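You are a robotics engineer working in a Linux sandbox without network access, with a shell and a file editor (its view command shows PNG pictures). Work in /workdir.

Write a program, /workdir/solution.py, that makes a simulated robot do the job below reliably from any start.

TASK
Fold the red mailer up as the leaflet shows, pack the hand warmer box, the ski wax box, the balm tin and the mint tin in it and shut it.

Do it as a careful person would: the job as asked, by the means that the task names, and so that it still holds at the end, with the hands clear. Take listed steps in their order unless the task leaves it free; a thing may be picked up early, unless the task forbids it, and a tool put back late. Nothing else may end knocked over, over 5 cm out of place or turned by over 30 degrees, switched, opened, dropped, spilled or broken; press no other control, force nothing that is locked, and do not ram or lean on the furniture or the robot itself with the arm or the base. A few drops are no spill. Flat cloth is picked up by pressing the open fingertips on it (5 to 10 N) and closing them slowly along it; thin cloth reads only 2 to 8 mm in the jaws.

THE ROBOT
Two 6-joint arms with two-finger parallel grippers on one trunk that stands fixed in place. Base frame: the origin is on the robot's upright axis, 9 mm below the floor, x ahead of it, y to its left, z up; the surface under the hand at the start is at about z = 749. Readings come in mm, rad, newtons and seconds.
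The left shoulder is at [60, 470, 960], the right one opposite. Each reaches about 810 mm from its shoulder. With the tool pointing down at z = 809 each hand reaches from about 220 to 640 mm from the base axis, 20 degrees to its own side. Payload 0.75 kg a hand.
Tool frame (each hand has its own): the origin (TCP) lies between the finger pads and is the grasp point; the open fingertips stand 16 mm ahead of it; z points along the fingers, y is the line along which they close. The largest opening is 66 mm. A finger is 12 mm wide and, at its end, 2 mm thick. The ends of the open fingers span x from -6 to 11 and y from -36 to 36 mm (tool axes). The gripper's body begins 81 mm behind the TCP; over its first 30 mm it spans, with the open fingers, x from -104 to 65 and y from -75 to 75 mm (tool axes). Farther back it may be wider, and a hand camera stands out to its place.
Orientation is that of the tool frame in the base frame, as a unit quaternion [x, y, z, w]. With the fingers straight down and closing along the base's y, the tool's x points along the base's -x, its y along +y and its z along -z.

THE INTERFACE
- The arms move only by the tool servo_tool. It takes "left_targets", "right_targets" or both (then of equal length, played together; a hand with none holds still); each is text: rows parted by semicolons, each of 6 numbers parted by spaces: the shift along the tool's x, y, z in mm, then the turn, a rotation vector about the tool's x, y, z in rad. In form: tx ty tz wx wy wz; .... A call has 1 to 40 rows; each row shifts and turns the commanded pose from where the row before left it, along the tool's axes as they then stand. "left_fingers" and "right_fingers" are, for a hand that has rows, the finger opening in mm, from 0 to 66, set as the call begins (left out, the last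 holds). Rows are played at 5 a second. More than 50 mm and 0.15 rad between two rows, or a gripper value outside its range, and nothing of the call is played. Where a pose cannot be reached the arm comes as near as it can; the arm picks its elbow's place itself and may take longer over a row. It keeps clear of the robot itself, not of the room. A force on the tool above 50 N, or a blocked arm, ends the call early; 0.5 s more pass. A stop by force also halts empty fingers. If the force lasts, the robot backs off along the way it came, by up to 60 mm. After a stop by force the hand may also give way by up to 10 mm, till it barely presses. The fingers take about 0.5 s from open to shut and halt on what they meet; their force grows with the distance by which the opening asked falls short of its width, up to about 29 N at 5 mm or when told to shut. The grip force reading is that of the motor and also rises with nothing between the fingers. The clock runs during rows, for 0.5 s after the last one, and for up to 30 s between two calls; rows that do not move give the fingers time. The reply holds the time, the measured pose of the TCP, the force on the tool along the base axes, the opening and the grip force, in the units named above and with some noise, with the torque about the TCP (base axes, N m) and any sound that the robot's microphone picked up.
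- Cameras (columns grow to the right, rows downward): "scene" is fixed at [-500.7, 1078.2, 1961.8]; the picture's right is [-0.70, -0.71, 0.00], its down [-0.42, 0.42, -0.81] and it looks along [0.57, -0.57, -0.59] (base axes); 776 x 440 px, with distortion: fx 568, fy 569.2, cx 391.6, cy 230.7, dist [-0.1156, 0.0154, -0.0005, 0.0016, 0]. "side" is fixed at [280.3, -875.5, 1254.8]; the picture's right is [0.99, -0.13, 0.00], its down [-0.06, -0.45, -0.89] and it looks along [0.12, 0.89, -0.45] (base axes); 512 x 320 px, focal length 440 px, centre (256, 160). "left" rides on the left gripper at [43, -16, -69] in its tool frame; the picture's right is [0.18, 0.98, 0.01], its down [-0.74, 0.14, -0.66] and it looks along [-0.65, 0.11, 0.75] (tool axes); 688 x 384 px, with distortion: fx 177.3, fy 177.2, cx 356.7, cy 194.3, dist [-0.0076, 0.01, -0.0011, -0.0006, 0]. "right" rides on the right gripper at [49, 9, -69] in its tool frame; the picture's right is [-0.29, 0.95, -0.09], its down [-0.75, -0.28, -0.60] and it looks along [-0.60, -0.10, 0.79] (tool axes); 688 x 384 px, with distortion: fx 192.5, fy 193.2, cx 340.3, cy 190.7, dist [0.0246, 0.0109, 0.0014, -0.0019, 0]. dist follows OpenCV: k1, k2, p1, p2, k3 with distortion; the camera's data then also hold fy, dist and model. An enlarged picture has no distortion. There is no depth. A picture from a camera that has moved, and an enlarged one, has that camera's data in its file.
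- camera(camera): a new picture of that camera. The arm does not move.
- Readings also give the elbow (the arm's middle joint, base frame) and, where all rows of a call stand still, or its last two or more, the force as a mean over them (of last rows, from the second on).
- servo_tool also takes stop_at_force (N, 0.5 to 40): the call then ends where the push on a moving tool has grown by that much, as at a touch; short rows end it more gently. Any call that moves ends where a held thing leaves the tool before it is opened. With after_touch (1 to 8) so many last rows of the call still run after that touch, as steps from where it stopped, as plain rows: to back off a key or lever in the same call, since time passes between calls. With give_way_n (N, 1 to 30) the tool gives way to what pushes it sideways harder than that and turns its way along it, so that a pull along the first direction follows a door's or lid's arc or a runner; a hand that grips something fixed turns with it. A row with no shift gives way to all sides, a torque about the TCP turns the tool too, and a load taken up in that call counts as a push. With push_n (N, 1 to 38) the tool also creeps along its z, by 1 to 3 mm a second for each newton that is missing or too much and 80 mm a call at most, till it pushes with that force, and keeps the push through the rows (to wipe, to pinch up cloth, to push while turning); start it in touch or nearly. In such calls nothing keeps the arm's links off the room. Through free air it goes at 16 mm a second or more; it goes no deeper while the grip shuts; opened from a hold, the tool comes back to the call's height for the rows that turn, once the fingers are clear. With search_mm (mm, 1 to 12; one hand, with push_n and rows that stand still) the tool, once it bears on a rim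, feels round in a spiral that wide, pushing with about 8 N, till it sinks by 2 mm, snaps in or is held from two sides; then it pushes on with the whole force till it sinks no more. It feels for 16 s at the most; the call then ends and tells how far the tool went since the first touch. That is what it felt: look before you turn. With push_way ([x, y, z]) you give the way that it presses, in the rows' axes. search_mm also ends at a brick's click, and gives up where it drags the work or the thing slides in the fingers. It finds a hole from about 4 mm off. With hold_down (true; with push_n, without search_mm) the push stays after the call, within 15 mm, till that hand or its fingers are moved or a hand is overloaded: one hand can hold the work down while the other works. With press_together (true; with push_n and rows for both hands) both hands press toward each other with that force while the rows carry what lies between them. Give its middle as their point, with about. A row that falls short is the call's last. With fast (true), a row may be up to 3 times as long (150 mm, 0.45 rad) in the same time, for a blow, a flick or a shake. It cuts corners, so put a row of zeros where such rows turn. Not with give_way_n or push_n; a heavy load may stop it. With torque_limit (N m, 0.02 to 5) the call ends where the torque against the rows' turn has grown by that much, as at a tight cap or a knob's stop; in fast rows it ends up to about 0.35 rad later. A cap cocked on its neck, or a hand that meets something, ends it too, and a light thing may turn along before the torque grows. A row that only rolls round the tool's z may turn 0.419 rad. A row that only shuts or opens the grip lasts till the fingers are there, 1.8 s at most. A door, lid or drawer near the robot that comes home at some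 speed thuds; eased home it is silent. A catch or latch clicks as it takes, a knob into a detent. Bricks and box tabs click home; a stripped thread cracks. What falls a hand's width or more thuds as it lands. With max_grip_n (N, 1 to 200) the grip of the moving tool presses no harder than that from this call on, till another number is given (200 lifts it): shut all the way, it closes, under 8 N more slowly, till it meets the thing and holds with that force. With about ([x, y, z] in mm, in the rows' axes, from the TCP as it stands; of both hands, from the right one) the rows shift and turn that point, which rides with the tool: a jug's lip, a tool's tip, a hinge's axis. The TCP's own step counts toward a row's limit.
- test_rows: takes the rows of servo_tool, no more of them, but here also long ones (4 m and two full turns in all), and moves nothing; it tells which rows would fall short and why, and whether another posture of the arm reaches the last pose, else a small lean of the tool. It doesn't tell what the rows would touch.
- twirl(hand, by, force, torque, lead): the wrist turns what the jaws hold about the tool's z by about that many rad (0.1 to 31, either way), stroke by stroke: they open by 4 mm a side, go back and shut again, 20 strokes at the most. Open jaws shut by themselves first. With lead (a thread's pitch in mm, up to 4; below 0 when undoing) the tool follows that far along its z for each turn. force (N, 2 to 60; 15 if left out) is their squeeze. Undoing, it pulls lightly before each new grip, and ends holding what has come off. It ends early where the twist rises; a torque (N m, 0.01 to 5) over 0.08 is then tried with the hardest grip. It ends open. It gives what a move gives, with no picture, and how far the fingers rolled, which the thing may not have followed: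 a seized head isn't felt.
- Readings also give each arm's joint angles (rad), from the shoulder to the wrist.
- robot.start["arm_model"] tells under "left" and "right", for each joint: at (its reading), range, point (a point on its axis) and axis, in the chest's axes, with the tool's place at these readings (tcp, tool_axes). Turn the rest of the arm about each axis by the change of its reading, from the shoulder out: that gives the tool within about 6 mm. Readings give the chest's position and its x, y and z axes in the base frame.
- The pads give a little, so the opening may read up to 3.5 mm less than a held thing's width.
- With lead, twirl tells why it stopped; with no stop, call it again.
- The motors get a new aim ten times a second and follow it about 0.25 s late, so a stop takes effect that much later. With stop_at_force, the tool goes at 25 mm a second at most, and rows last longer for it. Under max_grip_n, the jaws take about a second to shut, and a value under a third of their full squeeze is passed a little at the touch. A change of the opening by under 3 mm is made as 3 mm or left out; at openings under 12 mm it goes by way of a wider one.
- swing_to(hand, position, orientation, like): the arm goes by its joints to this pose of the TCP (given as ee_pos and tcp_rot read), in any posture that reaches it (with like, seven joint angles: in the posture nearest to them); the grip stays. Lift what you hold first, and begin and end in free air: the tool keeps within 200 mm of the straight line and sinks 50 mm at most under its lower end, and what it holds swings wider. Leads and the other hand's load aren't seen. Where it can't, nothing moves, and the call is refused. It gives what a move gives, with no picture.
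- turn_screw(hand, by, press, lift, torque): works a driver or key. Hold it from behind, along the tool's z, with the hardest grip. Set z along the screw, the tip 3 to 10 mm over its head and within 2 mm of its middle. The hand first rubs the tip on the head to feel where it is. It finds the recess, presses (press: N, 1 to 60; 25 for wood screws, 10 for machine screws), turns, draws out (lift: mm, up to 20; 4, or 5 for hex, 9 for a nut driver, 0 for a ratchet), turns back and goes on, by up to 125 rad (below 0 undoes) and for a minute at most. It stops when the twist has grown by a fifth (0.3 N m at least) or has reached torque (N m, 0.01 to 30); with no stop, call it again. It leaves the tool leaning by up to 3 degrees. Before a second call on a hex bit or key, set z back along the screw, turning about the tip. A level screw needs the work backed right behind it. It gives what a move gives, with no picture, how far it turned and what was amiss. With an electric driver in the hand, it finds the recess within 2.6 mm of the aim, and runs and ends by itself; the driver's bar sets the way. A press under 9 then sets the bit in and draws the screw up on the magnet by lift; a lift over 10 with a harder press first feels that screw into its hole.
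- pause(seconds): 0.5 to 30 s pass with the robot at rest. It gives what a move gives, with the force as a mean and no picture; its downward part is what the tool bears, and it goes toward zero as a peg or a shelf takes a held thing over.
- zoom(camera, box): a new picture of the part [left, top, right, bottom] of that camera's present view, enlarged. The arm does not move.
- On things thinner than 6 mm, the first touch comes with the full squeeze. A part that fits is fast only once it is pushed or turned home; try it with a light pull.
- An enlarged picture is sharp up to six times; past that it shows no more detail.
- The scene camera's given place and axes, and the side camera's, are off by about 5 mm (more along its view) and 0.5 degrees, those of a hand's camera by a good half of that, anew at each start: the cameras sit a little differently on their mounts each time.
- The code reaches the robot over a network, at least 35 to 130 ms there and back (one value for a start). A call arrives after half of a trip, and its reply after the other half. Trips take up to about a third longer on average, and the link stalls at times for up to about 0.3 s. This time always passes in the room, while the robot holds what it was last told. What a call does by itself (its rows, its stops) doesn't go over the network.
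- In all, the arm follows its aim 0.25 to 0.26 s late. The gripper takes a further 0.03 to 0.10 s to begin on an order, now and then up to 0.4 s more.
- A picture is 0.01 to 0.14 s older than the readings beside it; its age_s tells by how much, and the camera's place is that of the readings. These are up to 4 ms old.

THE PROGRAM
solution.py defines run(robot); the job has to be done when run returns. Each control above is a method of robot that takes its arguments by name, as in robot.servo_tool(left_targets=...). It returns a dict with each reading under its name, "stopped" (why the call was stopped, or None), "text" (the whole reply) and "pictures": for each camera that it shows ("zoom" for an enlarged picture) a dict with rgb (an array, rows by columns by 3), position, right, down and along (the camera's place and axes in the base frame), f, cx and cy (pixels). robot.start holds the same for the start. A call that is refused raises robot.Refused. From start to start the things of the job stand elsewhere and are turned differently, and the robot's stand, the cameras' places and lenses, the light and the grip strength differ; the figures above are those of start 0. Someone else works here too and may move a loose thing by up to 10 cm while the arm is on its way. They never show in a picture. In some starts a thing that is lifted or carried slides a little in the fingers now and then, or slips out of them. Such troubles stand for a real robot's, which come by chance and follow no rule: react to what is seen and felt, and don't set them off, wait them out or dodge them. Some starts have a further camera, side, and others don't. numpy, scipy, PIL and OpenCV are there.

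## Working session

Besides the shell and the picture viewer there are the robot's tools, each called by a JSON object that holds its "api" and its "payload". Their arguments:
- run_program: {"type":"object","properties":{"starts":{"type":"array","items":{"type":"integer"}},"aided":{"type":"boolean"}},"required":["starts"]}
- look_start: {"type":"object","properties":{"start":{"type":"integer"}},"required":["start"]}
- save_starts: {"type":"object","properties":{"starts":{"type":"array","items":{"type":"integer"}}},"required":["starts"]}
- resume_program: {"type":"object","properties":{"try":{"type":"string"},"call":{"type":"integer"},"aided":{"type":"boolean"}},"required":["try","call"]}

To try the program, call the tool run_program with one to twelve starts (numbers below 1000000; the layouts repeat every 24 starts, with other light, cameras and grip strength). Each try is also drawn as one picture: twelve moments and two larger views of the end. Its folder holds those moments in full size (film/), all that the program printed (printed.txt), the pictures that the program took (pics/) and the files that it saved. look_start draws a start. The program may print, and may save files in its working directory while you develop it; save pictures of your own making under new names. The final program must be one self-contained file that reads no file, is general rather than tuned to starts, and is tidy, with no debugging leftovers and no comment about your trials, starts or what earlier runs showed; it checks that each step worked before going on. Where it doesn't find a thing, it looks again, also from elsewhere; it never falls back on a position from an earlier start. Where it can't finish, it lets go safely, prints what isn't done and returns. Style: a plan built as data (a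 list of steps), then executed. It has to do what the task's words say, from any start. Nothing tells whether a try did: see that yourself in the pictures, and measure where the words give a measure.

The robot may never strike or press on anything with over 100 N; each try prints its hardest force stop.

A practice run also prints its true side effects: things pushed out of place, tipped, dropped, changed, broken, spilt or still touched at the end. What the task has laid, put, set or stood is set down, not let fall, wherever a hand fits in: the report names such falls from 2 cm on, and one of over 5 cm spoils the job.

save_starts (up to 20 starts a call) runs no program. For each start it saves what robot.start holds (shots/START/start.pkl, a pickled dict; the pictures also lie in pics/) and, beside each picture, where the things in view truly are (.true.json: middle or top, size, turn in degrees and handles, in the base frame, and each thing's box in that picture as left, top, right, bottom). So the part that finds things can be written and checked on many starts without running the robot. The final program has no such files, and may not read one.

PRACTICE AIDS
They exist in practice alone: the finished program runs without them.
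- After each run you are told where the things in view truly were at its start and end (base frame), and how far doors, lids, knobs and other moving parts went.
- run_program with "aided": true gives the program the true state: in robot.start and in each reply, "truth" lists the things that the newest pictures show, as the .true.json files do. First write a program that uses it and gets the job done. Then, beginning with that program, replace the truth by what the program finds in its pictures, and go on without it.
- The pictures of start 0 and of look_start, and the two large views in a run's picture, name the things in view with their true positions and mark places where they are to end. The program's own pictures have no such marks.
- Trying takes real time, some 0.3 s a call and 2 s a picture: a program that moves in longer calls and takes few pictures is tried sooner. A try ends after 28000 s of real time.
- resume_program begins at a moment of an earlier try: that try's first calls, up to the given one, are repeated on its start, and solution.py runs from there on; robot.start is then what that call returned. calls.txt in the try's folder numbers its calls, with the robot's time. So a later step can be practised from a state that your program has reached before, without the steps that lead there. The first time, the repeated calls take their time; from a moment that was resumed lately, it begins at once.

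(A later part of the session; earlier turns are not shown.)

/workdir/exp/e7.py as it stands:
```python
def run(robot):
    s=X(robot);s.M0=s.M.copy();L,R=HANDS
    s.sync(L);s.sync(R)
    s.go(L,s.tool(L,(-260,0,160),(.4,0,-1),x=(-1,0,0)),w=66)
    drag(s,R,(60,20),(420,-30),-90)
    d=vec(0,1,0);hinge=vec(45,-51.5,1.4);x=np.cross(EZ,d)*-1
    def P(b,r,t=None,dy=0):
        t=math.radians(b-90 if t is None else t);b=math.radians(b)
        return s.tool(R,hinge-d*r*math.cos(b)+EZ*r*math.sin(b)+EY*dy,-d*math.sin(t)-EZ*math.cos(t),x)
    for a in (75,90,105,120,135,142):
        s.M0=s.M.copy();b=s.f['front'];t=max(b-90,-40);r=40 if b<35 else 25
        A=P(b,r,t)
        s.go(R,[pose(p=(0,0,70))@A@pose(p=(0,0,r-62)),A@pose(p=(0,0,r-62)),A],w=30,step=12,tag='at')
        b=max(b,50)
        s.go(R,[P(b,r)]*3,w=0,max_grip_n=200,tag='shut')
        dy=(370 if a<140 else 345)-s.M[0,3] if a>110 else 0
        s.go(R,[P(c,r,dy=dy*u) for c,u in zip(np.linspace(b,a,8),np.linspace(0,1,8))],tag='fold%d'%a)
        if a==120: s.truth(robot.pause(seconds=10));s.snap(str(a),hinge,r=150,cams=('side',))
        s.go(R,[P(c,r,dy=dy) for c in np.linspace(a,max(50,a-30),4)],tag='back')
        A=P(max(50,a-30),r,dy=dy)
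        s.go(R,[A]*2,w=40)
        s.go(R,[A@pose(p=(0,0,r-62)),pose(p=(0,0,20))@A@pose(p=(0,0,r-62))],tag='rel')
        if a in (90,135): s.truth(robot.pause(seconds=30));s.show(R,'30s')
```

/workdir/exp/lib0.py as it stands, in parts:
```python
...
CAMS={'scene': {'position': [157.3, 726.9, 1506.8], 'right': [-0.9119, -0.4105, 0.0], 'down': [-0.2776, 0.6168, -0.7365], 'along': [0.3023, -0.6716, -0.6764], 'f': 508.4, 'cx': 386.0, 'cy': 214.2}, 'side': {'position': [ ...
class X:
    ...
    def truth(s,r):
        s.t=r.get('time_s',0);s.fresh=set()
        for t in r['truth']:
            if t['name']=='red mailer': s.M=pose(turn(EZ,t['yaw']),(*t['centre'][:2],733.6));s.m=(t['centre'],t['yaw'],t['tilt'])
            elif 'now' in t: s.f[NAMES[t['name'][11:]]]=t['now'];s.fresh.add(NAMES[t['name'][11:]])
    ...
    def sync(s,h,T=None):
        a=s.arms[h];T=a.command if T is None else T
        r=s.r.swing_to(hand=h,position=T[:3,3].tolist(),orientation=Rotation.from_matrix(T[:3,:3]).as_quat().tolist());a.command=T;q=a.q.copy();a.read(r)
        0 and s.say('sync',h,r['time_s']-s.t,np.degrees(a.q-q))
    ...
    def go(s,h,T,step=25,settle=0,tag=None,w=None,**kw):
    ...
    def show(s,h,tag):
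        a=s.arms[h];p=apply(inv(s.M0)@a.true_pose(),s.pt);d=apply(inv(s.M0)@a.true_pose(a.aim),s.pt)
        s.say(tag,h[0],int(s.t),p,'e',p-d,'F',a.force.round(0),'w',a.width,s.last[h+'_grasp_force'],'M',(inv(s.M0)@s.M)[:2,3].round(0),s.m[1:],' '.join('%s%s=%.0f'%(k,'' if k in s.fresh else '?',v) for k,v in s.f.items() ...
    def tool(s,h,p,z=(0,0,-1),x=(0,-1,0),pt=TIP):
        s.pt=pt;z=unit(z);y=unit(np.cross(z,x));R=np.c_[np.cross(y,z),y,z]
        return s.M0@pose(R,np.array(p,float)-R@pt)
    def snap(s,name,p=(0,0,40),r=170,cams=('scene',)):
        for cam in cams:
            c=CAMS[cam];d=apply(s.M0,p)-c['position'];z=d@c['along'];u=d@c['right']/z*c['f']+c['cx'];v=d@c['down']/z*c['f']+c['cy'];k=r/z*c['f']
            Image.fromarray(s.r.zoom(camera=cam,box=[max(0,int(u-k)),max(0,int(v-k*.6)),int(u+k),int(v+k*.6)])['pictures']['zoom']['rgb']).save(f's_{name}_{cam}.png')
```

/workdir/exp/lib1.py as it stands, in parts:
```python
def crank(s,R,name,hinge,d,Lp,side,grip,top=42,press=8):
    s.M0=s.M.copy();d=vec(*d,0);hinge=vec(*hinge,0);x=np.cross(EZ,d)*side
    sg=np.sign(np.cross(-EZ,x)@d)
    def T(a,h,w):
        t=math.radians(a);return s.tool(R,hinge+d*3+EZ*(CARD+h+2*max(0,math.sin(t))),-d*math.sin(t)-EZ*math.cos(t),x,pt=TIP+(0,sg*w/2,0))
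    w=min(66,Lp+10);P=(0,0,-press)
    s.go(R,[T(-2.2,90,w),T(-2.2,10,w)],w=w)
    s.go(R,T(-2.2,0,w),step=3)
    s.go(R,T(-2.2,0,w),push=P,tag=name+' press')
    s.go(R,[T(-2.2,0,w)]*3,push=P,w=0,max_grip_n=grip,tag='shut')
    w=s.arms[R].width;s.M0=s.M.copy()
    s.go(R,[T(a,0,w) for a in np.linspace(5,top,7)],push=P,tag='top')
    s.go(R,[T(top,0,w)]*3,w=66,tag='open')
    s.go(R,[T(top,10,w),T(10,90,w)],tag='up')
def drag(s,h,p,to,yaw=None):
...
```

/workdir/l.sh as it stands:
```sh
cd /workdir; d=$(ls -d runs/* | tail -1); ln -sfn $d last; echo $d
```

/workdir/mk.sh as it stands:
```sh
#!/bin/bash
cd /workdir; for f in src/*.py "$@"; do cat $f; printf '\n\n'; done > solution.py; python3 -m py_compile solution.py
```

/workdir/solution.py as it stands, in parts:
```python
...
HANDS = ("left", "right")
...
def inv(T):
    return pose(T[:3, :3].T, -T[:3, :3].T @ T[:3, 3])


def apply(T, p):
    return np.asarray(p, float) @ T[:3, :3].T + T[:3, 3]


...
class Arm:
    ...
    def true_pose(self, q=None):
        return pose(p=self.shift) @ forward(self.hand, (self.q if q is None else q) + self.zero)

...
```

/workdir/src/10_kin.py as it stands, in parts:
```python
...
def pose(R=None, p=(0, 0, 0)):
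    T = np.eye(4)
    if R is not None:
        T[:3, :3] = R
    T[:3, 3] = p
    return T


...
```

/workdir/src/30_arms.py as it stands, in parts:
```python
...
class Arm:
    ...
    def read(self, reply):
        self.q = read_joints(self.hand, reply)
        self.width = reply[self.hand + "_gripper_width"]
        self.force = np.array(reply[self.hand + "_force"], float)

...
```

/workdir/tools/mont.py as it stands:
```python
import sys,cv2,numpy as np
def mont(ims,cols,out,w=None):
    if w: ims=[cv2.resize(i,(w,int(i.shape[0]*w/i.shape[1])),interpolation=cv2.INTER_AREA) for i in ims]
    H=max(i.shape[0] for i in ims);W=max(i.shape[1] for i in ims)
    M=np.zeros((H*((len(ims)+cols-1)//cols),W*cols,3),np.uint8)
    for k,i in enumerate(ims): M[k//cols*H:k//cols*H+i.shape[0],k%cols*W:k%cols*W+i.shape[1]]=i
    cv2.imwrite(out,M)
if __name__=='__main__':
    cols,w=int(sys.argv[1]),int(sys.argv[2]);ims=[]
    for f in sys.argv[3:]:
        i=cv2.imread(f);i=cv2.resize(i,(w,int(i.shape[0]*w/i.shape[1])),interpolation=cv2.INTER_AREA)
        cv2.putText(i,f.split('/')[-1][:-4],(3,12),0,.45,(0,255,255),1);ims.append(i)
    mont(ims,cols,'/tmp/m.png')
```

```bash
cd /workdir && ./l.sh && cut -c1-220 last/log.txt | grep -v '^at'
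```

```text
runs/021_start14
drag r 165 [59.2 19.   4.3] e [-0.8 -1.  -0.2] F [6. 7. 1.] w 66.0 0.0 M [-7. -5.] (-88.0, 0) front=26 inner+=11
up r 167 [60.1 21.9 76.2] e [ 0.1  1.9 -3.8] F [ 0. -0. -5.] w 66.0 0.0 M [-7. -5.] (-88.0, 0) front=26 inner+=11
shut r 174 [ 42.4 -74.3  32.7] e [-2.6  2.9  0.7] F [-1. -1. -3.] w 2.3 32.9 M [-3.  3.] (-87.0, 1) front=46 inner+=11 back=1
fold75 r 179 [ 44.2 -62.   40.6] e [-0.8 -0.1  0.6] F [-4. -7.  2.] w 2.3 33.3 M [-2.  1.] (-87.0, 2) front=70 inner+=11 back=2
back r 184 [ 44.4 -77.6  31.7] e [-0.6 -0.3 -0.3] F [2. 2. 2.] w 2.3 33.3 M [0. 0.] (-87.0, 0) front=48 inner+=11
rel r 187 [ 44.4 -92.5  68.8] e [-0.6 -1.2 -0.1] F [ 3.  6. -4.] w 40.2 0.0 M [0. 0.] (-87.0, 0) front=35 inner+=11
shut r 192 [ 45.8 -68.7  20. ] e [ 0.8 -1.1 -0.6] F [-1. -1. -4.] w 1.8 32.9 M [-2. -2.] (-87.0, 1) front=48 inner+=11
fold90 r 198 [ 43.9 -50.8  26.1] e [-1.1  0.7 -0.3] F [-5. -5.  3.] w 1.8 33.1 M [-5.  2.] (-86.0, 1) front=87 inner+=11
back r 203 [ 44.3 -63.8  23.1] e [-0.7  0.2  0. ] F [ 4.  8. -5.] w 1.8 32.7 M [-4.  0.] (-87.0, 0) front=59 inner+=11
rel r 206 [ 44.4 -82.1  76.8] e [-0.6  0.4  1.7] F [ 0.  1. -4.] w 39.8 0.0 M [-4.  0.] (-87.0, 0) front=45 inner+=11
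30s r 237 [ 44.4 -82.1  76.8] e [-0.6  0.4  1.7] F [ 0.  1. -4.] w 39.8 0.0 M [-4.  0.] (-87.0, 0) front=45 inner+=11
shut r 242 [ 45.1 -65.8  19.6] e [ 0.1  1.8 -0.9] F [ 0.  5. -0.] w 1.8 32.9 M [0. 0.] (-86.0, 0) front=49 inner+=11
fold105 r 250 [ 45.9 -44.3  26.3] e [0.9 0.8 0.8] F [-8. -8.  3.] w 1.8 33.1 M [0. 2.] (-87.0, 1) front=102 inner+=11 back=1
back r 255 [ 45.1 -56.1  24. ] e [ 0.1  1.9 -1.5] F [ 4.  8. -3.] w 1.8 32.8 M [-1.  1.] (-86.0, 1) front=74 inner+=11
rel r 258 [ 44.5 -68.1  81.6] e [-0.5 -0.6  0.3] F [-1. -1. -5.] w 39.8 0.0 M [-1.  3.] (-86.0, 0) front=54 inner+=11
shut r 264 [ 45.2 -65.6  20.6] e [ 0.2  0.7 -0.9] F [-3. -7.  4.] w 1.8 32.7 M [-1.  0.] (-86.0, 0) front=53 inner+=11
fold120 r 273 [ 44.  -86.1  22.7] e [-1.   0.9 -0.4] F [-8. -9.  3.] w 1.8 33.5 M [ -3. -46.] (-86.0, 0) front=118 inner+=11
back r 287 [ 43.7 -98.5  27.6] e [-1.3  1.   1.2] F [ 5.  7. -4.] w 1.8 33.2 M [ -2. -46.] (-86.0, 1) front=89 inner+=11
rel r 291 [  43.9 -100.    82.9] e [-1.1 -0.5 -0.5] F [-0. -2. -5.] w 39.8 0.0 M [ -1. -46.] (-86.0, 0) front=70 inner+=11
shut r 297 [ 44.7 -59.4  24.1] e [-0.3  0.7 -0.7] F [ 2.  5. -1.] w 1.8 33.5 M [ 1. -0.] (-86.0, 0) front=70 inner+=11
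fold135 r 307 [ 45.5 -38.3  22.3] e [ 0.5 -2.5  3.2] F [2. 3. 2.] w 1.8 32.8 M [ 1. -1.] (-87.0, 1) front=129 inner+=11 back=1
back r 311 [ 45.9 -51.   27. ] e [ 0.9 -4.   1.4] F [ 7.  8. -3.] w 1.8 33.0 M [ 2. -4.] (-87.0, 1) front=100 inner+=11 back=1
rel r 314 [ 46.4 -45.3  83.5] e [ 1.4 -7.8  2.2] F [-0.  0. -3.] w 39.8 0.0 M [2. 1.] (-86.0, 0) front=75 inner+=11
30s r 345 [ 46.4 -45.3  83.5] e [ 1.4 -7.8  2.2] F [-0.  0. -3.] w 39.8 0.0 M [2. 1.] (-86.0, 0) front=75 inner+=11
shut r 352 [ 46.6 -61.9  25.9] e [ 1.6 -3.8  0.4] F [-3. -4.  2.] w 1.8 32.5 M [-1. -2.] (-86.0, 0) front=72 inner+=11
fold142 r 360 [ 47.8 -62.2  19.4] e [ 2.8 -4.4  2.6] F [ -9. -10.   5.] w 1.8 33.0 M [  0. -28.] (-87.0, 0) front ear-=-1 front ear+=-1 front=136 inner+=11
back r 364 [ 46.6 -73.1  26.2] e [ 1.6 -5.   1.6] F [ 7.  8. -3.] w 1.8 33.2 M [ -1. -29.] (-87.0, 0) front ear-=-1 front ear+=-1 front=107 inner+=11
rel r 367 [ 49.2 -62.9  80.5] e [ 4.2 -8.6  1.6] F [-1.  0. -4.] w 39.8 0.0 M [ -0. -20.] (-85.0, 0) front ear-=-1 front ear+=-1 front=78 inner+=11
```

```bash
cd /workdir && python3 - <<'E'
s=open('exp/e7.py').read()
s=s.replace("    drag(s,R,(60,20),(420,-30),-90)\n","")
s=s.replace("for a in (75,90,105,120,135,142):","for a,n in ((135,1),(135,2),(135,6),(148,1)):")
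s=s.replace("dy=(370 if a<140 else 345)-s.M[0,3] if a>110 else 0","dy=325-s.M[0,3]")
s=s.replace("if a==120: s.truth(robot.pause(seconds=10));s.snap(str(a),hinge,r=150,cams=('side',))","for k in range(n): s.truth(robot.pause(seconds=30))\n        s.show(R,'held')")
s=s.replace("        if a in (90,135): s.truth(robot.pause(seconds=30));s.show(R,'30s')\n","        s.sync(R)\n").replace("a-30","a-45")
open('exp/e7.py','w').write(s)
E
./mk.sh exp/lib0.py exp/lib1.py exp/e7.py; tail -1 last/calls.txt
```

```text
118 367.4 s servo_tool
```

{"api": "resume_program", "payload": {"try": "021_start14", "call": 118, "aided": true}}

```text
start 14: the program ran to its end; ended at 766 s after 41 calls; force stops 0; side effects: none; picture: runs/022_start14/film.png
truly, at the start (base frame, mm): red mailer middle [357.0, 6.0, 735.0], turned -93.0 degrees; hand warmer box middle [453.0, -316.0, 741.0], turned -24.0 degrees; red mailer inside top [361.0, 6.0, 736.0], turned -93.0 degrees; ski wax box middle [340.0, -300.0, 742.0], turned 87.0 degrees; balm tin middle [326.0, 293.0, 742.0], turned -116.0 degrees; mint tin middle [445.0, 304.0, 742.0], turned -64.0 degrees; red mailer left wall top middle [364.0, 161.0, 735.0], turned to -0.0 degrees (shut 90.0, open 0.0); red mailer left outer wall middle [363.0, 128.0, 735.0], turned to -0.0 degrees (shut 90.0, open 0.0); red mailer left inner wall middle [366.0, 192.0, 735.0], turned to -0.0 degrees (shut 90.0, open 0.0); red mailer left back ear middle [441.0, 115.0, 735.0], turned to 0.0 degrees (shut 90.0, open 0.0); red mailer left front ear middle [283.0, 122.0, 735.0], turned to -0.0 degrees (shut 90.0, open 0.0); red mailer left lid wing middle [521.0, 102.0, 735.0], turned to 0.0 degrees (shut 90.0, open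 0.0); red mailer back wall middle [438.0, 2.0, 735.0], turned to -0.0 degrees (shut 90.0, open 0.0); red mailer front wall middle [277.0, 10.0, 735.0], turned to 0.0 degrees (shut 90.0, open 0.0); red mailer lid middle [516.0, -1.0, 735.0], turned to -0.0 degrees (shut 90.0, open 0.0); red mailer right front ear middle [273.0, -103.0, 735.0], turned to -0.0 degrees (shut 90.0, open 0.0)
truly, at the end (base frame, mm): red mailer middle [319.0, -27.0, 735.0], turned -85.0 degrees; hand warmer box middle [453.0, -316.0, 741.0], turned -24.0 degrees; red mailer inside top [323.0, -27.0, 736.0], turned -85.0 degrees; ski wax box middle [340.0, -300.0, 742.0], turned 87.0 degrees; balm tin middle [326.0, 293.0, 742.0], turned -116.0 degrees; mint tin middle [445.0, 304.0, 742.0], turned -64.0 degrees; red mailer front wall middle [264.0, -32.0, 764.0], turned to 82.6 degrees (shut 90.0, open 0.0); red mailer right front ear middle [273.0, -144.0, 762.0], turned to -1.4 degrees (shut 90.0, open 0.0); red mailer right outer wall middle [329.0, -149.0, 735.0], turned to 0.2 degrees (shut 90.0, open 0.0); red mailer back wall middle [400.0, -21.0, 735.0], turned to 0.2 degrees (shut 90.0, open 0.0); red mailer right wall top middle [332.0, -182.0, 735.0], turned to -0.0 degrees (shut 90.0, open 0.0); red mailer right back ear middle [407.0, -133.0, 735.0], turned to 0.4 degrees (shut 90.0, open 0.0); red mailer left front ear middle [255.0, 80.0, 762.0], turned to -1.4 degrees (shut 90.0, open 0.0); red mailer right inner wall middle [334.0, -213.0, 741.0], turned to 10.8 degrees (shut 90.0, open 0.0); red mailer left inner wall middle [304.0, 158.0, 735.0], turned to -0.0 degrees (shut 90.0, open 0.0); red mailer left outer wall middle [309.0, 95.0, 735.0], turned to 0.0 degrees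 (shut 90.0, open 0.0)
truly, parts that move: red mailer left wall top turns from 90 (shut) to 0 (open) degrees: -0 at the start, -0 to -0 on the way, 0 at the end; red mailer left outer wall turns from 90 (shut) to 0 (open) degrees: -0 at the start, -0.1 to 0.6 on the way, 0 at the end; red mailer left inner wall turns from 90 (shut) to 0 (open) degrees: -0 at the start, -0 to -0 on the way, -0 at the end; red mailer left back ear turns from 90 (shut) to 0 (open) degrees: 0 at the start, 0 to 0.8 on the way, 0.7 at the end; red mailer left front ear turns from 90 (shut) to 0 (open) degrees: -0 at the start, -5.1 to -0 on the way, -1.4 at the end; red mailer left lid wing turns from 90 (shut) to 0 (open) degrees: 0 at the start, 0 to 0 on the way, 0 at the end; red mailer back wall turns from 90 (shut) to 0 (open) degrees: -0 at the start, -0.1 to 2 on the way, 0.2 at the end; red mailer front wall turns from 90 (shut) to 0 (open) degrees: 0 at the start, 0 to 138.4 on the way, 82.6 at the end
```

```bash
cd /workdir && ./l.sh && cut -c1-220 last/log.txt | grep -v '^at\|^back\|^shut'
```

```text
runs/022_start14
fold135 r 384 [ 46.5 -63.7  19.8] e [1.5 0.1 0.7] F [-9. -9.  4.] w 1.8 32.7 M [  1. -28.] (-85.0, 1) front=133 front ear+=-1 back=1 inner+=11 front ear-=-1
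held r 415 [ 46.5 -63.7  19.8] e [1.5 0.1 0.7] F [-9. -9.  4.] w 1.8 32.7 M [  1. -28.] (-85.0, 1) front=133 front ear+=-1 back=1 inner+=11 front ear-=-1
rel r 423 [ 44.7 -81.4  81.8] e [-0.3  0.1 -1.6] F [-1. -0. -5.] w 39.8 0.2 M [ -1. -29.] (-85.0, 0) front=78 front ear+=-1 inner+=11 front ear-=-1
fold135 r 437 [ 45.8 -33.8  19.8] e [ 0.8 -0.9  0.7] F [ -8. -10.   4.] w 1.8 33.0 M [0. 1.] (-85.0, 0) front=134 front ear+=-1 inner+=11 front ear-=-1
held r 498 [ 45.8 -33.8  19.8] e [ 0.8 -0.9  0.7] F [ -8. -10.   4.] w 1.8 33.0 M [0. 1.] (-85.0, 0) front=134 front ear+=-1 inner+=11 front ear-=-1
rel r 506 [ 44.1 -49.6  84.2] e [-0.9  0.9  0.8] F [-0. -1. -4.] w 39.8 0.1 M [0. 0.] (-85.0, 0) front=79 front ear+=-1 inner+=11 front ear-=-1
fold135 r 519 [ 44.8 -33.3  19. ] e [-0.2  0.5 -0.1] F [-8. -8.  4.] w 1.8 33.0 M [-2.  2.] (-85.0, 0) front=134 front ear+=-1 inner+=11 front ear-=-1
held r 703 [ 44.8 -33.3  19. ] e [-0.2  0.5 -0.1] F [-8. -8.  4.] w 1.8 33.0 M [-2.  2.] (-85.0, 0) front=134 front ear+=-1 inner+=11 front ear-=-1
rel r 711 [ 46.3 -52.1  82.7] e [ 1.3 -0.6 -0.7] F [-1. -1. -5.] w 39.8 0.1 M [-3.  1.] (-85.0, 0) front=79 front ear+=-1 inner+=11 front ear-=-1
fold148 r 726 [ 48.7 -35.7  20.3] e [ 3.7 -5.4  5.6] F [-5. -6.  5.] w 2.1 33.5 M [ 4. -0.] (-86.0, 2) front=138 front ear+=-3 back=2 inner+=11 front ear-=-3
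held r 757 [ 48.7 -35.7  20.3] e [ 3.7 -5.4  5.6] F [-5. -6.  5.] w 2.1 33.5 M [ 5. -1.] (-86.0, 2) front=138 front ear+=-5 back=2 inner+=11 front ear-=-5
rel r 765 [ 50.7 -53.3  85.6] e [  5.7 -15.8   3.8] F [-0. -1. -4.] w 39.8 0.0 M [ 4. -6.] (-85.0, 0) front=83 front ear+=-1 inner+=11 front ear-=-1
```

```bash
cd /workdir && python3 - <<'E'
s=open('exp/e7.py').read()
s=s[:s.index('    for a,n')]+'''    A=P(85,25)
    s.go(R,[A@pose(p=(0,0,-50)),A],w=30,step=12,tag='at')
    s.go(R,[A]*3,w=0,max_grip_n=200,tag='shut')
    for z,b in ((10,85),(30,85),(60,85),(100,85),(100,70),(100,55)):
        s.go(R,pose(p=(30,0,z))@P(b,25),tag='z%d %d'%(z,b))
        if z>50: s.snap('%d_%d'%(z,b),(0,60,50),r=240,cams=('side',))
'''
open('exp/e8.py','w').write(s)
E
./mk.sh exp/lib0.py exp/lib1.py exp/e8.py; tail -1 last/calls.txt
```

```text
159 766.3 s swing_to
```

{"api": "resume_program", "payload": {"try": "021_start14", "call": 118, "aided": true}}

```text
start 14: the program ran to its end; ended at 387 s after 15 calls; force stops 0; side effects: post box front is still touched; picture: runs/023_start14/film.png
truly, at the start (base frame, mm): red mailer middle [357.0, 6.0, 735.0], turned -93.0 degrees; hand warmer box middle [453.0, -316.0, 741.0], turned -24.0 degrees; red mailer inside top [361.0, 6.0, 736.0], turned -93.0 degrees; ski wax box middle [340.0, -300.0, 742.0], turned 87.0 degrees; balm tin middle [326.0, 293.0, 742.0], turned -116.0 degrees; mint tin middle [445.0, 304.0, 742.0], turned -64.0 degrees; red mailer left wall top middle [364.0, 161.0, 735.0], turned to -0.0 degrees (shut 90.0, open 0.0); red mailer left outer wall middle [363.0, 128.0, 735.0], turned to -0.0 degrees (shut 90.0, open 0.0); red mailer left inner wall middle [366.0, 192.0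, 735.0], turned to -0.0 degrees (shut 90.0, open 0.0); red mailer left back ear middle [441.0, 115.0, 735.0], turned to 0.0 degrees (shut 90.0, open 0.0); red mailer left front ear middle [283.0, 122.0, 735.0], turned to -0.0 degrees (shut 90.0, open 0.0); red mailer left lid wing middle [521.0, 102.0, 735.0], turned to 0.0 degrees (shut 90.0, open 0.0); red mailer back wall middle [438.0, 2.0, 735.0], turned to -0.0 degrees (shut 90.0, open 0.0); red mailer front wall middle [277.0, 10.0, 735.0], turned to 0.0 degrees (shut 90.0, open 0.0); red mailer lid middle [516.0, -1.0, 735.0], turned to -0.0 degrees (shut 90.0, open 0.0); red mailer right front ear middle [273.0, -103.0, 735.0], turned to -0.0 degrees (shut 90.0, open 0.0)
truly, at the end (base frame, mm): red mailer middle [381.0, -21.0, 828.0], turned -84.0 degrees; hand warmer box middle [453.0, -316.0, 741.0], turned -24.0 degrees; red mailer inside top [385.0, -21.0, 829.0], turned -84.0 degrees; ski wax box middle [340.0, -300.0, 742.0], turned 87.0 degrees; balm tin middle [326.0, 293.0, 742.0], turned -116.0 degrees; mint tin middle [445.0, 304.0, 742.0], turned -64.0 degrees; red mailer front wall middle [314.0, -28.0, 857.0], turned to 49.6 degrees (shut 90.0, open 0.0); red mailer right front ear middle [326.0, -140.0, 856.0], turned to -1.4 degrees (shut 90.0, open 0.0); red mailer left inner wall middle [362.0, 164.0, 828.0], turned to -0.0 degrees (shut 90.0, open 0.0); red mailer right outer wall middle [394.0, -143.0, 828.0], turned to 0.0 degrees (shut 90.0, open 0.0); red mailer left wall top middle [365.0, 133.0, 828.0], turned to 0.0 degrees (shut 90.0, open 0.0); red mailer right wall top middle [397.0, -175.0, 829.0], turned to -0.0 degrees (shut 90.0, open 0.0); red mailer left front ear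 middle [303.0, 84.0, 856.0], turned to -1.4 degrees (shut 90.0, open 0.0); red mailer right inner wall middle [401.0, -206.0, 834.0], turned to 10.8 degrees (shut 90.0, open 0.0); red mailer left outer wall middle [369.0, 100.0, 828.0], turned to 0.1 degrees (shut 90.0, open 0.0); red mailer back wall middle [461.0, -13.0, 820.0], turned to 0.2 degrees (shut 90.0, open 0.0)
truly, parts that move: red mailer left wall top turns from 90 (shut) to 0 (open) degrees: -0 at the start, -0 to -0 on the way, 0 at the end; red mailer left outer wall turns from 90 (shut) to 0 (open) degrees: -0 at the start, -0 to 0.1 on the way, 0.1 at the end; red mailer left inner wall turns from 90 (shut) to 0 (open) degrees: -0 at the start, -0 to -0 on the way, -0 at the end; red mailer left back ear turns from 90 (shut) to 0 (open) degrees: 0 at the start, 0 to 0.8 on the way, 0.8 at the end; red mailer left front ear turns from 90 (shut) to 0 (open) degrees: -0 at the start, -1.4 to -0 on the way, -1.4 at the end; red mailer left lid wing turns from 90 (shut) to 0 (open) degrees: 0 at the start, 0 to 0 on the way, 0 at the end; red mailer back wall turns from 90 (shut) to 0 (open) degrees: -0 at the start, -0 to 0.8 on the way, 0.2 at the end; red mailer front wall turns from 90 (shut) to 0 (open) degrees: 0 at the start, 0 to 84.2 on the way, 49.6 at the end
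```

```bash
cd /workdir && ./l.sh && cut -c1-260 last/log.txt | grep -v '^at\|^back\|^shut'; python3 tools/mont.py 2 600 last/s_*png
```

```text
runs/023_start14
z10 85 r 377 [ 47.4 -26.6  35.1] e [-0.2 -2.8 -1.2] F [-5. -7.  1.] w 1.8 33.1 M [ 2. 28.] (-85.0, 2) front=83 front ear+=-1 inner+=11 front ear-=-1
z30 85 r 378 [ 47.4 -25.4  54.5] e [-0.2 -1.6 -1.8] F [-1. -1. -5.] w 1.8 33.3 M [ 2. 28.] (-85.0, 6) front=79 front ear+=-1 inner+=11 front ear-=-1
z60 85 r 380 [ 48.  -24.2  86. ] e [ 0.4 -0.4 -0.3] F [-0. -1. -4.] w 1.8 32.8 M [ 2. 28.] (-85.0, 12) front=73 front ear+=-1 inner+=11 front ear-=-1
z100 85 r 381 [ 48.3 -24.4 124.2] e [ 0.7 -0.6 -2.1] F [ 0. -1. -4.] w 1.8 33.5 M [ 3. 27.] (-85.0, 19) front=66 front ear+=-1 inner+=11 front ear-=-1
z100 70 r 384 [ 47.5 -30.7 124.1] e [-0.1 -0.5 -0.8] F [ 5.  8. -1.] w 1.8 32.9 M [ 1. 26.] (-84.0, 19) front=51 front ear+=-1 inner+=11 front ear-=-1
z100 55 r 386 [ 47.1 -36.1 120.7] e [-0.5 -0.2 -1.2] F [ 4.  7. -3.] w 1.8 33.3 M [ 0. 28.] (-84.0, 6) front=50 front ear+=-1 inner+=11 front ear-=-1
```

View /tmp/m.png

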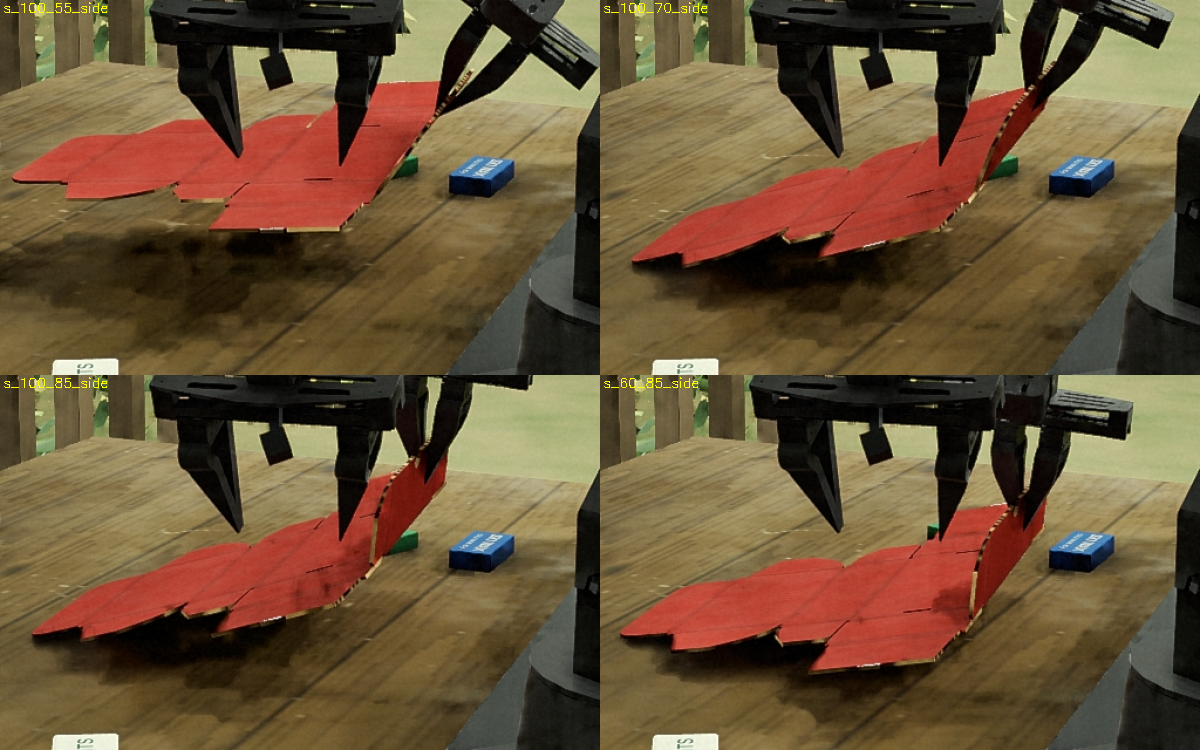

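```bash
cd /workdir
python3 - <<'E'
s=open('exp/e8.py').read()
s=s[:s.index('    for z,b')]+'''    for b in (50,):
        s.go(R,[P(c,25,dy=(85-c)*1.8) for c in np.linspace(85,b,5)],tag='opened')
        A=P(72,25,dy=63);s.go(R,[P(60,25,dy=63),A]);s.go(R,[A]*2,w=50);s.go(R,A@pose(p=(0,0,-60)),tag='rel')
    s.M0=s.M.copy();s.go(R,s.tool(R,(106,20,110),x=(1,0,0)))
    crank(s,R,'back',(107,50),(0,-1),55,1,9,42,12)
    s.snap('b',(0,60,50),r=200,cams=('side','scene'))
'''
open('exp/e8.py','w').write(s)
s=open('exp/lib1.py').read()
s=s.replace("tag='top')\n","tag='top');s.snap(name,hinge,r=160,cams=('side','scene'))\n")
open('exp/lib1.py','w').write(s)
E
./mk.sh exp/lib0.py exp/lib1.py exp/e8.py
```

```text
(no output)
```

{"api": "resume_program", "payload": {"try": "021_start14", "call": 118, "aided": true}}

```text
start 14: the program ran to its end; ended at 416 s after 21 calls; force stops 0; side effects: none; picture: runs/024_start14/film.png
truly, at the start (base frame, mm): red mailer middle [357.0, 6.0, 735.0], turned -93.0 degrees; hand warmer box middle [453.0, -316.0, 741.0], turned -24.0 degrees; red mailer inside top [361.0, 6.0, 736.0], turned -93.0 degrees; ski wax box middle [340.0, -300.0, 742.0], turned 87.0 degrees; balm tin middle [326.0, 293.0, 742.0], turned -116.0 degrees; mint tin middle [445.0, 304.0, 742.0], turned -64.0 degrees; red mailer left wall top middle [364.0, 161.0, 735.0], turned to -0.0 degrees (shut 90.0, open 0.0); red mailer left outer wall middle [363.0, 128.0, 735.0], turned to -0.0 degrees (shut 90.0, open 0.0); red mailer left inner wall middle [366.0, 192.0, 735.0], turned to -0.0 degrees (shut 90.0, open 0.0); red mailer left back ear middle [441.0, 115.0, 735.0], turned to 0.0 degrees (shut 90.0, open 0.0); red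 mailer left front ear middle [283.0, 122.0, 735.0], turned to -0.0 degrees (shut 90.0, open 0.0); red mailer left lid wing middle [521.0, 102.0, 735.0], turned to 0.0 degrees (shut 90.0, open 0.0); red mailer back wall middle [438.0, 2.0, 735.0], turned to -0.0 degrees (shut 90.0, open 0.0); red mailer front wall middle [277.0, 10.0, 735.0], turned to 0.0 degrees (shut 90.0, open 0.0); red mailer lid middle [516.0, -1.0, 735.0], turned to -0.0 degrees (shut 90.0, open 0.0); red mailer right front ear middle [273.0, -103.0, 735.0], turned to -0.0 degrees (shut 90.0, open 0.0)
truly, at the end (base frame, mm): red mailer middle [407.0, -20.0, 735.0], turned -87.0 degrees; hand warmer box middle [453.0, -316.0, 741.0], turned -24.0 degrees; red mailer inside top [411.0, -20.0, 736.0], turned -87.0 degrees; ski wax box middle [340.0, -300.0, 742.0], turned 87.0 degrees; balm tin middle [326.0, 293.0, 742.0], turned -116.0 degrees; mint tin middle [445.0, 304.0, 742.0], turned -64.0 degrees; red mailer right back ear middle [491.0, -128.0, 735.0], turned to 0.0 degrees (shut 90.0, open 0.0); red mailer right lid wing middle [572.0, -115.0, 735.0], turned to 0.9 degrees (shut 90.0, open 0.0); red mailer right outer wall middle [413.0, -142.0, 735.0], turned to 0.0 degrees (shut 90.0, open 0.0); red mailer back wall middle [487.0, -16.0, 735.0], turned to 0.0 degrees (shut 90.0, open 0.0); red mailer right wall top middle [415.0, -175.0, 735.0], turned to 0.0 degrees (shut 90.0, open 0.0); red mailer lid middle [566.0, -12.0, 735.0], turned to -0.0 degrees (shut 90.0, open 0.0); red mailer right inner wall middle [416.0, -205.0, 740.0], turned to 10.8 degrees (shut 90.0, open 0.0); red mailer right front ear middle [349.0, -135.0, 760.0], turned to -1.4 degrees (shut 90.0, open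 0.0); red mailer left inner wall middle [397.0, 166.0, 735.0], turned to -0.0 degrees (shut 90.0, open 0.0); red mailer front wall middle [344.0, -23.0, 761.0], turned to 65.8 degrees (shut 90.0, open 0.0)
truly, parts that move: red mailer left wall top turns from 90 (shut) to 0 (open) degrees: -0 at the start, -0 to -0 on the way, 0 at the end; red mailer left outer wall turns from 90 (shut) to 0 (open) degrees: -0 at the start, -0 to 0.2 on the way, 0.1 at the end; red mailer left inner wall turns from 90 (shut) to 0 (open) degrees: -0 at the start, -0 to -0 on the way, -0 at the end; red mailer left back ear turns from 90 (shut) to 0 (open) degrees: 0 at the start, 0 to 0.8 on the way, 0.8 at the end; red mailer left front ear turns from 90 (shut) to 0 (open) degrees: -0 at the start, -1.4 to -0 on the way, -1.4 at the end; red mailer left lid wing turns from 90 (shut) to 0 (open) degrees: 0 at the start, 0 to 0 on the way, 0 at the end; red mailer back wall turns from 90 (shut) to 0 (open) degrees: -0 at the start, -0 to 0.1 on the way, 0 at the end; red mailer front wall turns from 90 (shut) to 0 (open) degrees: 0 at the start, 0 to 83.8 on the way, 65.8 at the end
```

```bash
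cd /workdir && ./l.sh && cut -c1-260 last/log.txt | grep -v '^at'; python3 tools/mont.py 2 600 last/s_*png
```

```text
runs/024_start14
shut r 376 [ 45.6 -52.9  26. ] e [ 0.6  0.8 -0.3] F [-1. -5.  3.] w 1.8 33.2 M [0. 1.] (-85.0, 0) front=84 front ear+=-1 inner+=11 front ear-=-1
opened r 382 [45.  -4.1 20.3] e [-0.   0.4 -0.3] F [0. 2. 2.] w 1.8 33.1 M [-1. 62.] (-84.0, 0) front=50 front ear+=-1 inner+=11 front ear-=-1
rel r 388 [ 44.1 -15.6  79.6] e [-0.9 -0.8 -2.7] F [ 3.  5. -4.] w 49.9 0.0 M [-1. 63.] (-84.0, 0) front=72 front ear+=-1 inner+=11 front ear-=-1
back press r 398 [106.3  45.8   2.4] e [-0.7 -1.2 -0.4] F [-3. -2. 18.] w 64.9 0.0 M [0. 1.] (-84.0, 0) front=72 front ear+=-1 inner+=11 front ear-?=-1
shut r 399 [105.5  45.1   3.6] e [-1.5 -1.9  0.8] F [-6. -2. 20.] w 59.8 8.9 M [0. 2.] (-84.0, 0) front=72 front ear+=-1 inner+=11 front ear-?=-1
top r 407 [114.5  36.7 -14.6] e [  7.5 -10.3 -18.7] F [ 6.  7. -4.] w 0.0 26.6 M [9. 1.] (-86.0, 0) front=66 front ear+=-1 inner+=11 front ear-?=-1
open r 409 [107.8  45.2   7.7] e [ 0.8 -1.8  3.6] F [-1. -2. -3.] w 65.5 0.3 M [  3. -11.] (-87.0, 0) front=66 front ear+=-1 inner+=11 front ear-?=-1
up r 415 [108.6  45.7  91.6] e [ 1.6 -1.3 -1.6] F [-9. -7.  1.] w 65.5 0.1 M [  3. -11.] (-87.0, 0) front=66 front ear+=-1 inner+=11 front ear-?=-1
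```

View /tmp/m.png

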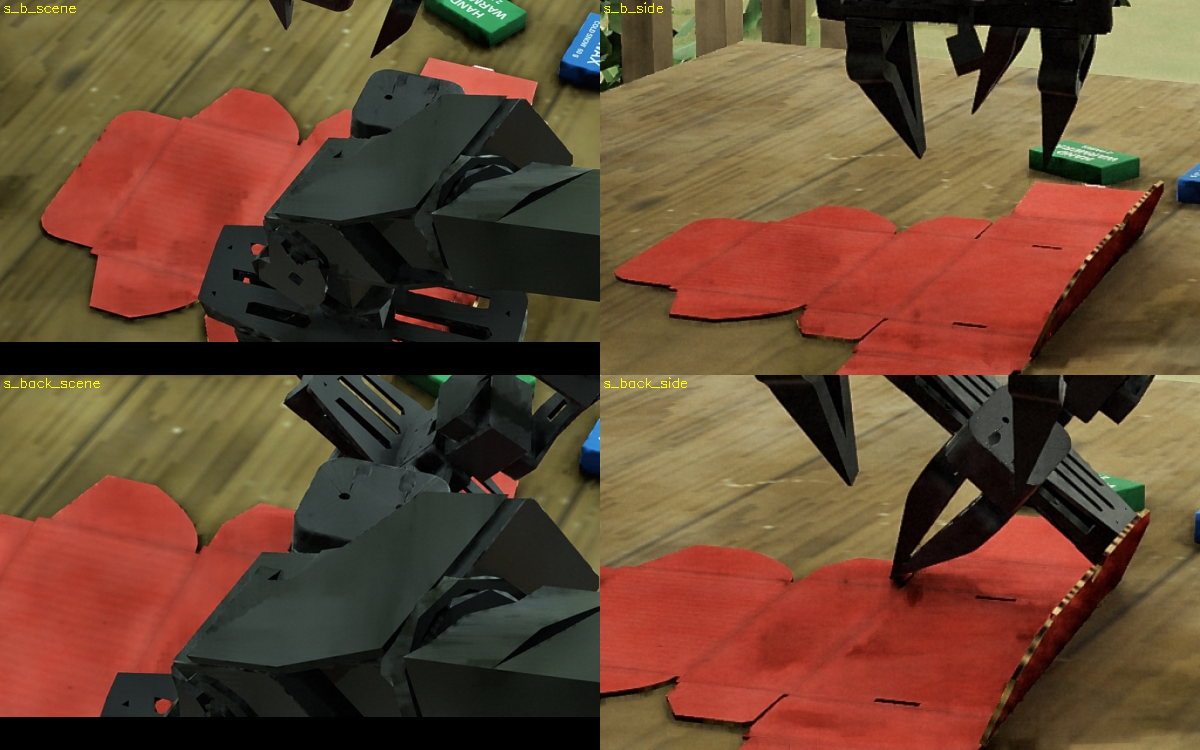

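```bash
cd /workdir
cat > exp/e9.py <<'E'
def run(robot):
    s=X(robot);s.M0=np.eye(4);L,R=HANDS;out=[]
    s.sync(L);c=CAMS['side'];al=np.array(c['along']);p=np.array(c['position'])+al*600;print(c,p)
    dn=np.array(c['down']);ri=np.array(c['right'])
    for z,x,w in ((dn,ri,66),(dn,al,66),(dn,al,0),(dn,-al,30)):
        s.go(L,s.tool(L,p+z*110,z,x),w=w);s.go(L,s.tool(L,p+z*110,z,x))
        for k,m in ((140,100),(65,45)):
            d=p+z*(110-m)-c['position'];zz=d@al;u=d@ri/zz*c['f']+c['cx'];v=d@dn/zz*c['f']+c['cy'];r=k/zz*c['f']
            out.append((s.arms[L].true_pose(),s.arms[L].width,robot.zoom(camera='side',box=[int(u-r*1.6),int(v-r),int(u+r*1.6),int(v+r)])['pictures']['zoom']))
    pickle.dump(out,open('d.pkl','wb'))
E
./mk.sh exp/lib0.py exp/e9.py; python3 - <<'E'
import pickle,sys
sys.path.insert(0,'.')
from solution import *
print(CAMS['side'])
o=[]
for n in range(24):
    st=pickle.load(open(f'shots/{n}/start.pkl','rb'))
    for h in HANDS:
        T=pose(Rotation.from_quat(st[h+'_tcp_rot']).as_matrix(),st[h+'_ee_pos']);c=st['pictures'][h]
        o.append([*apply(inv(T),c['position']),*(T[:3,:3].T@c['along']*100),c['f'],*c['rgb'].shape[:2]])
o=np.array(o);print(o.min(0),o.max(0),o.mean(0),sep='\n')
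E
```

```text
{'position': [-41.3, 1223.5, 1169.7], 'right': [-0.9194, -0.3933, 0.0], 'down': [-0.0932, 0.2179, -0.9715], 'along': [0.3821, -0.8932, -0.237], 'f': 439.6, 'cx': 256.0, 'cy': 160.0}
[ 43.6 -21.6 -74.5 -65.2 -20.8  74.6 151.1 384.  688. ]
[ 56.9  20.2 -68.1 -50.6  21.5  84.6 283.7 384.  688. ]
[ 51.2  -1.2 -71.3 -57.2   0.3  80.3 201.3 384.  688. ]
```

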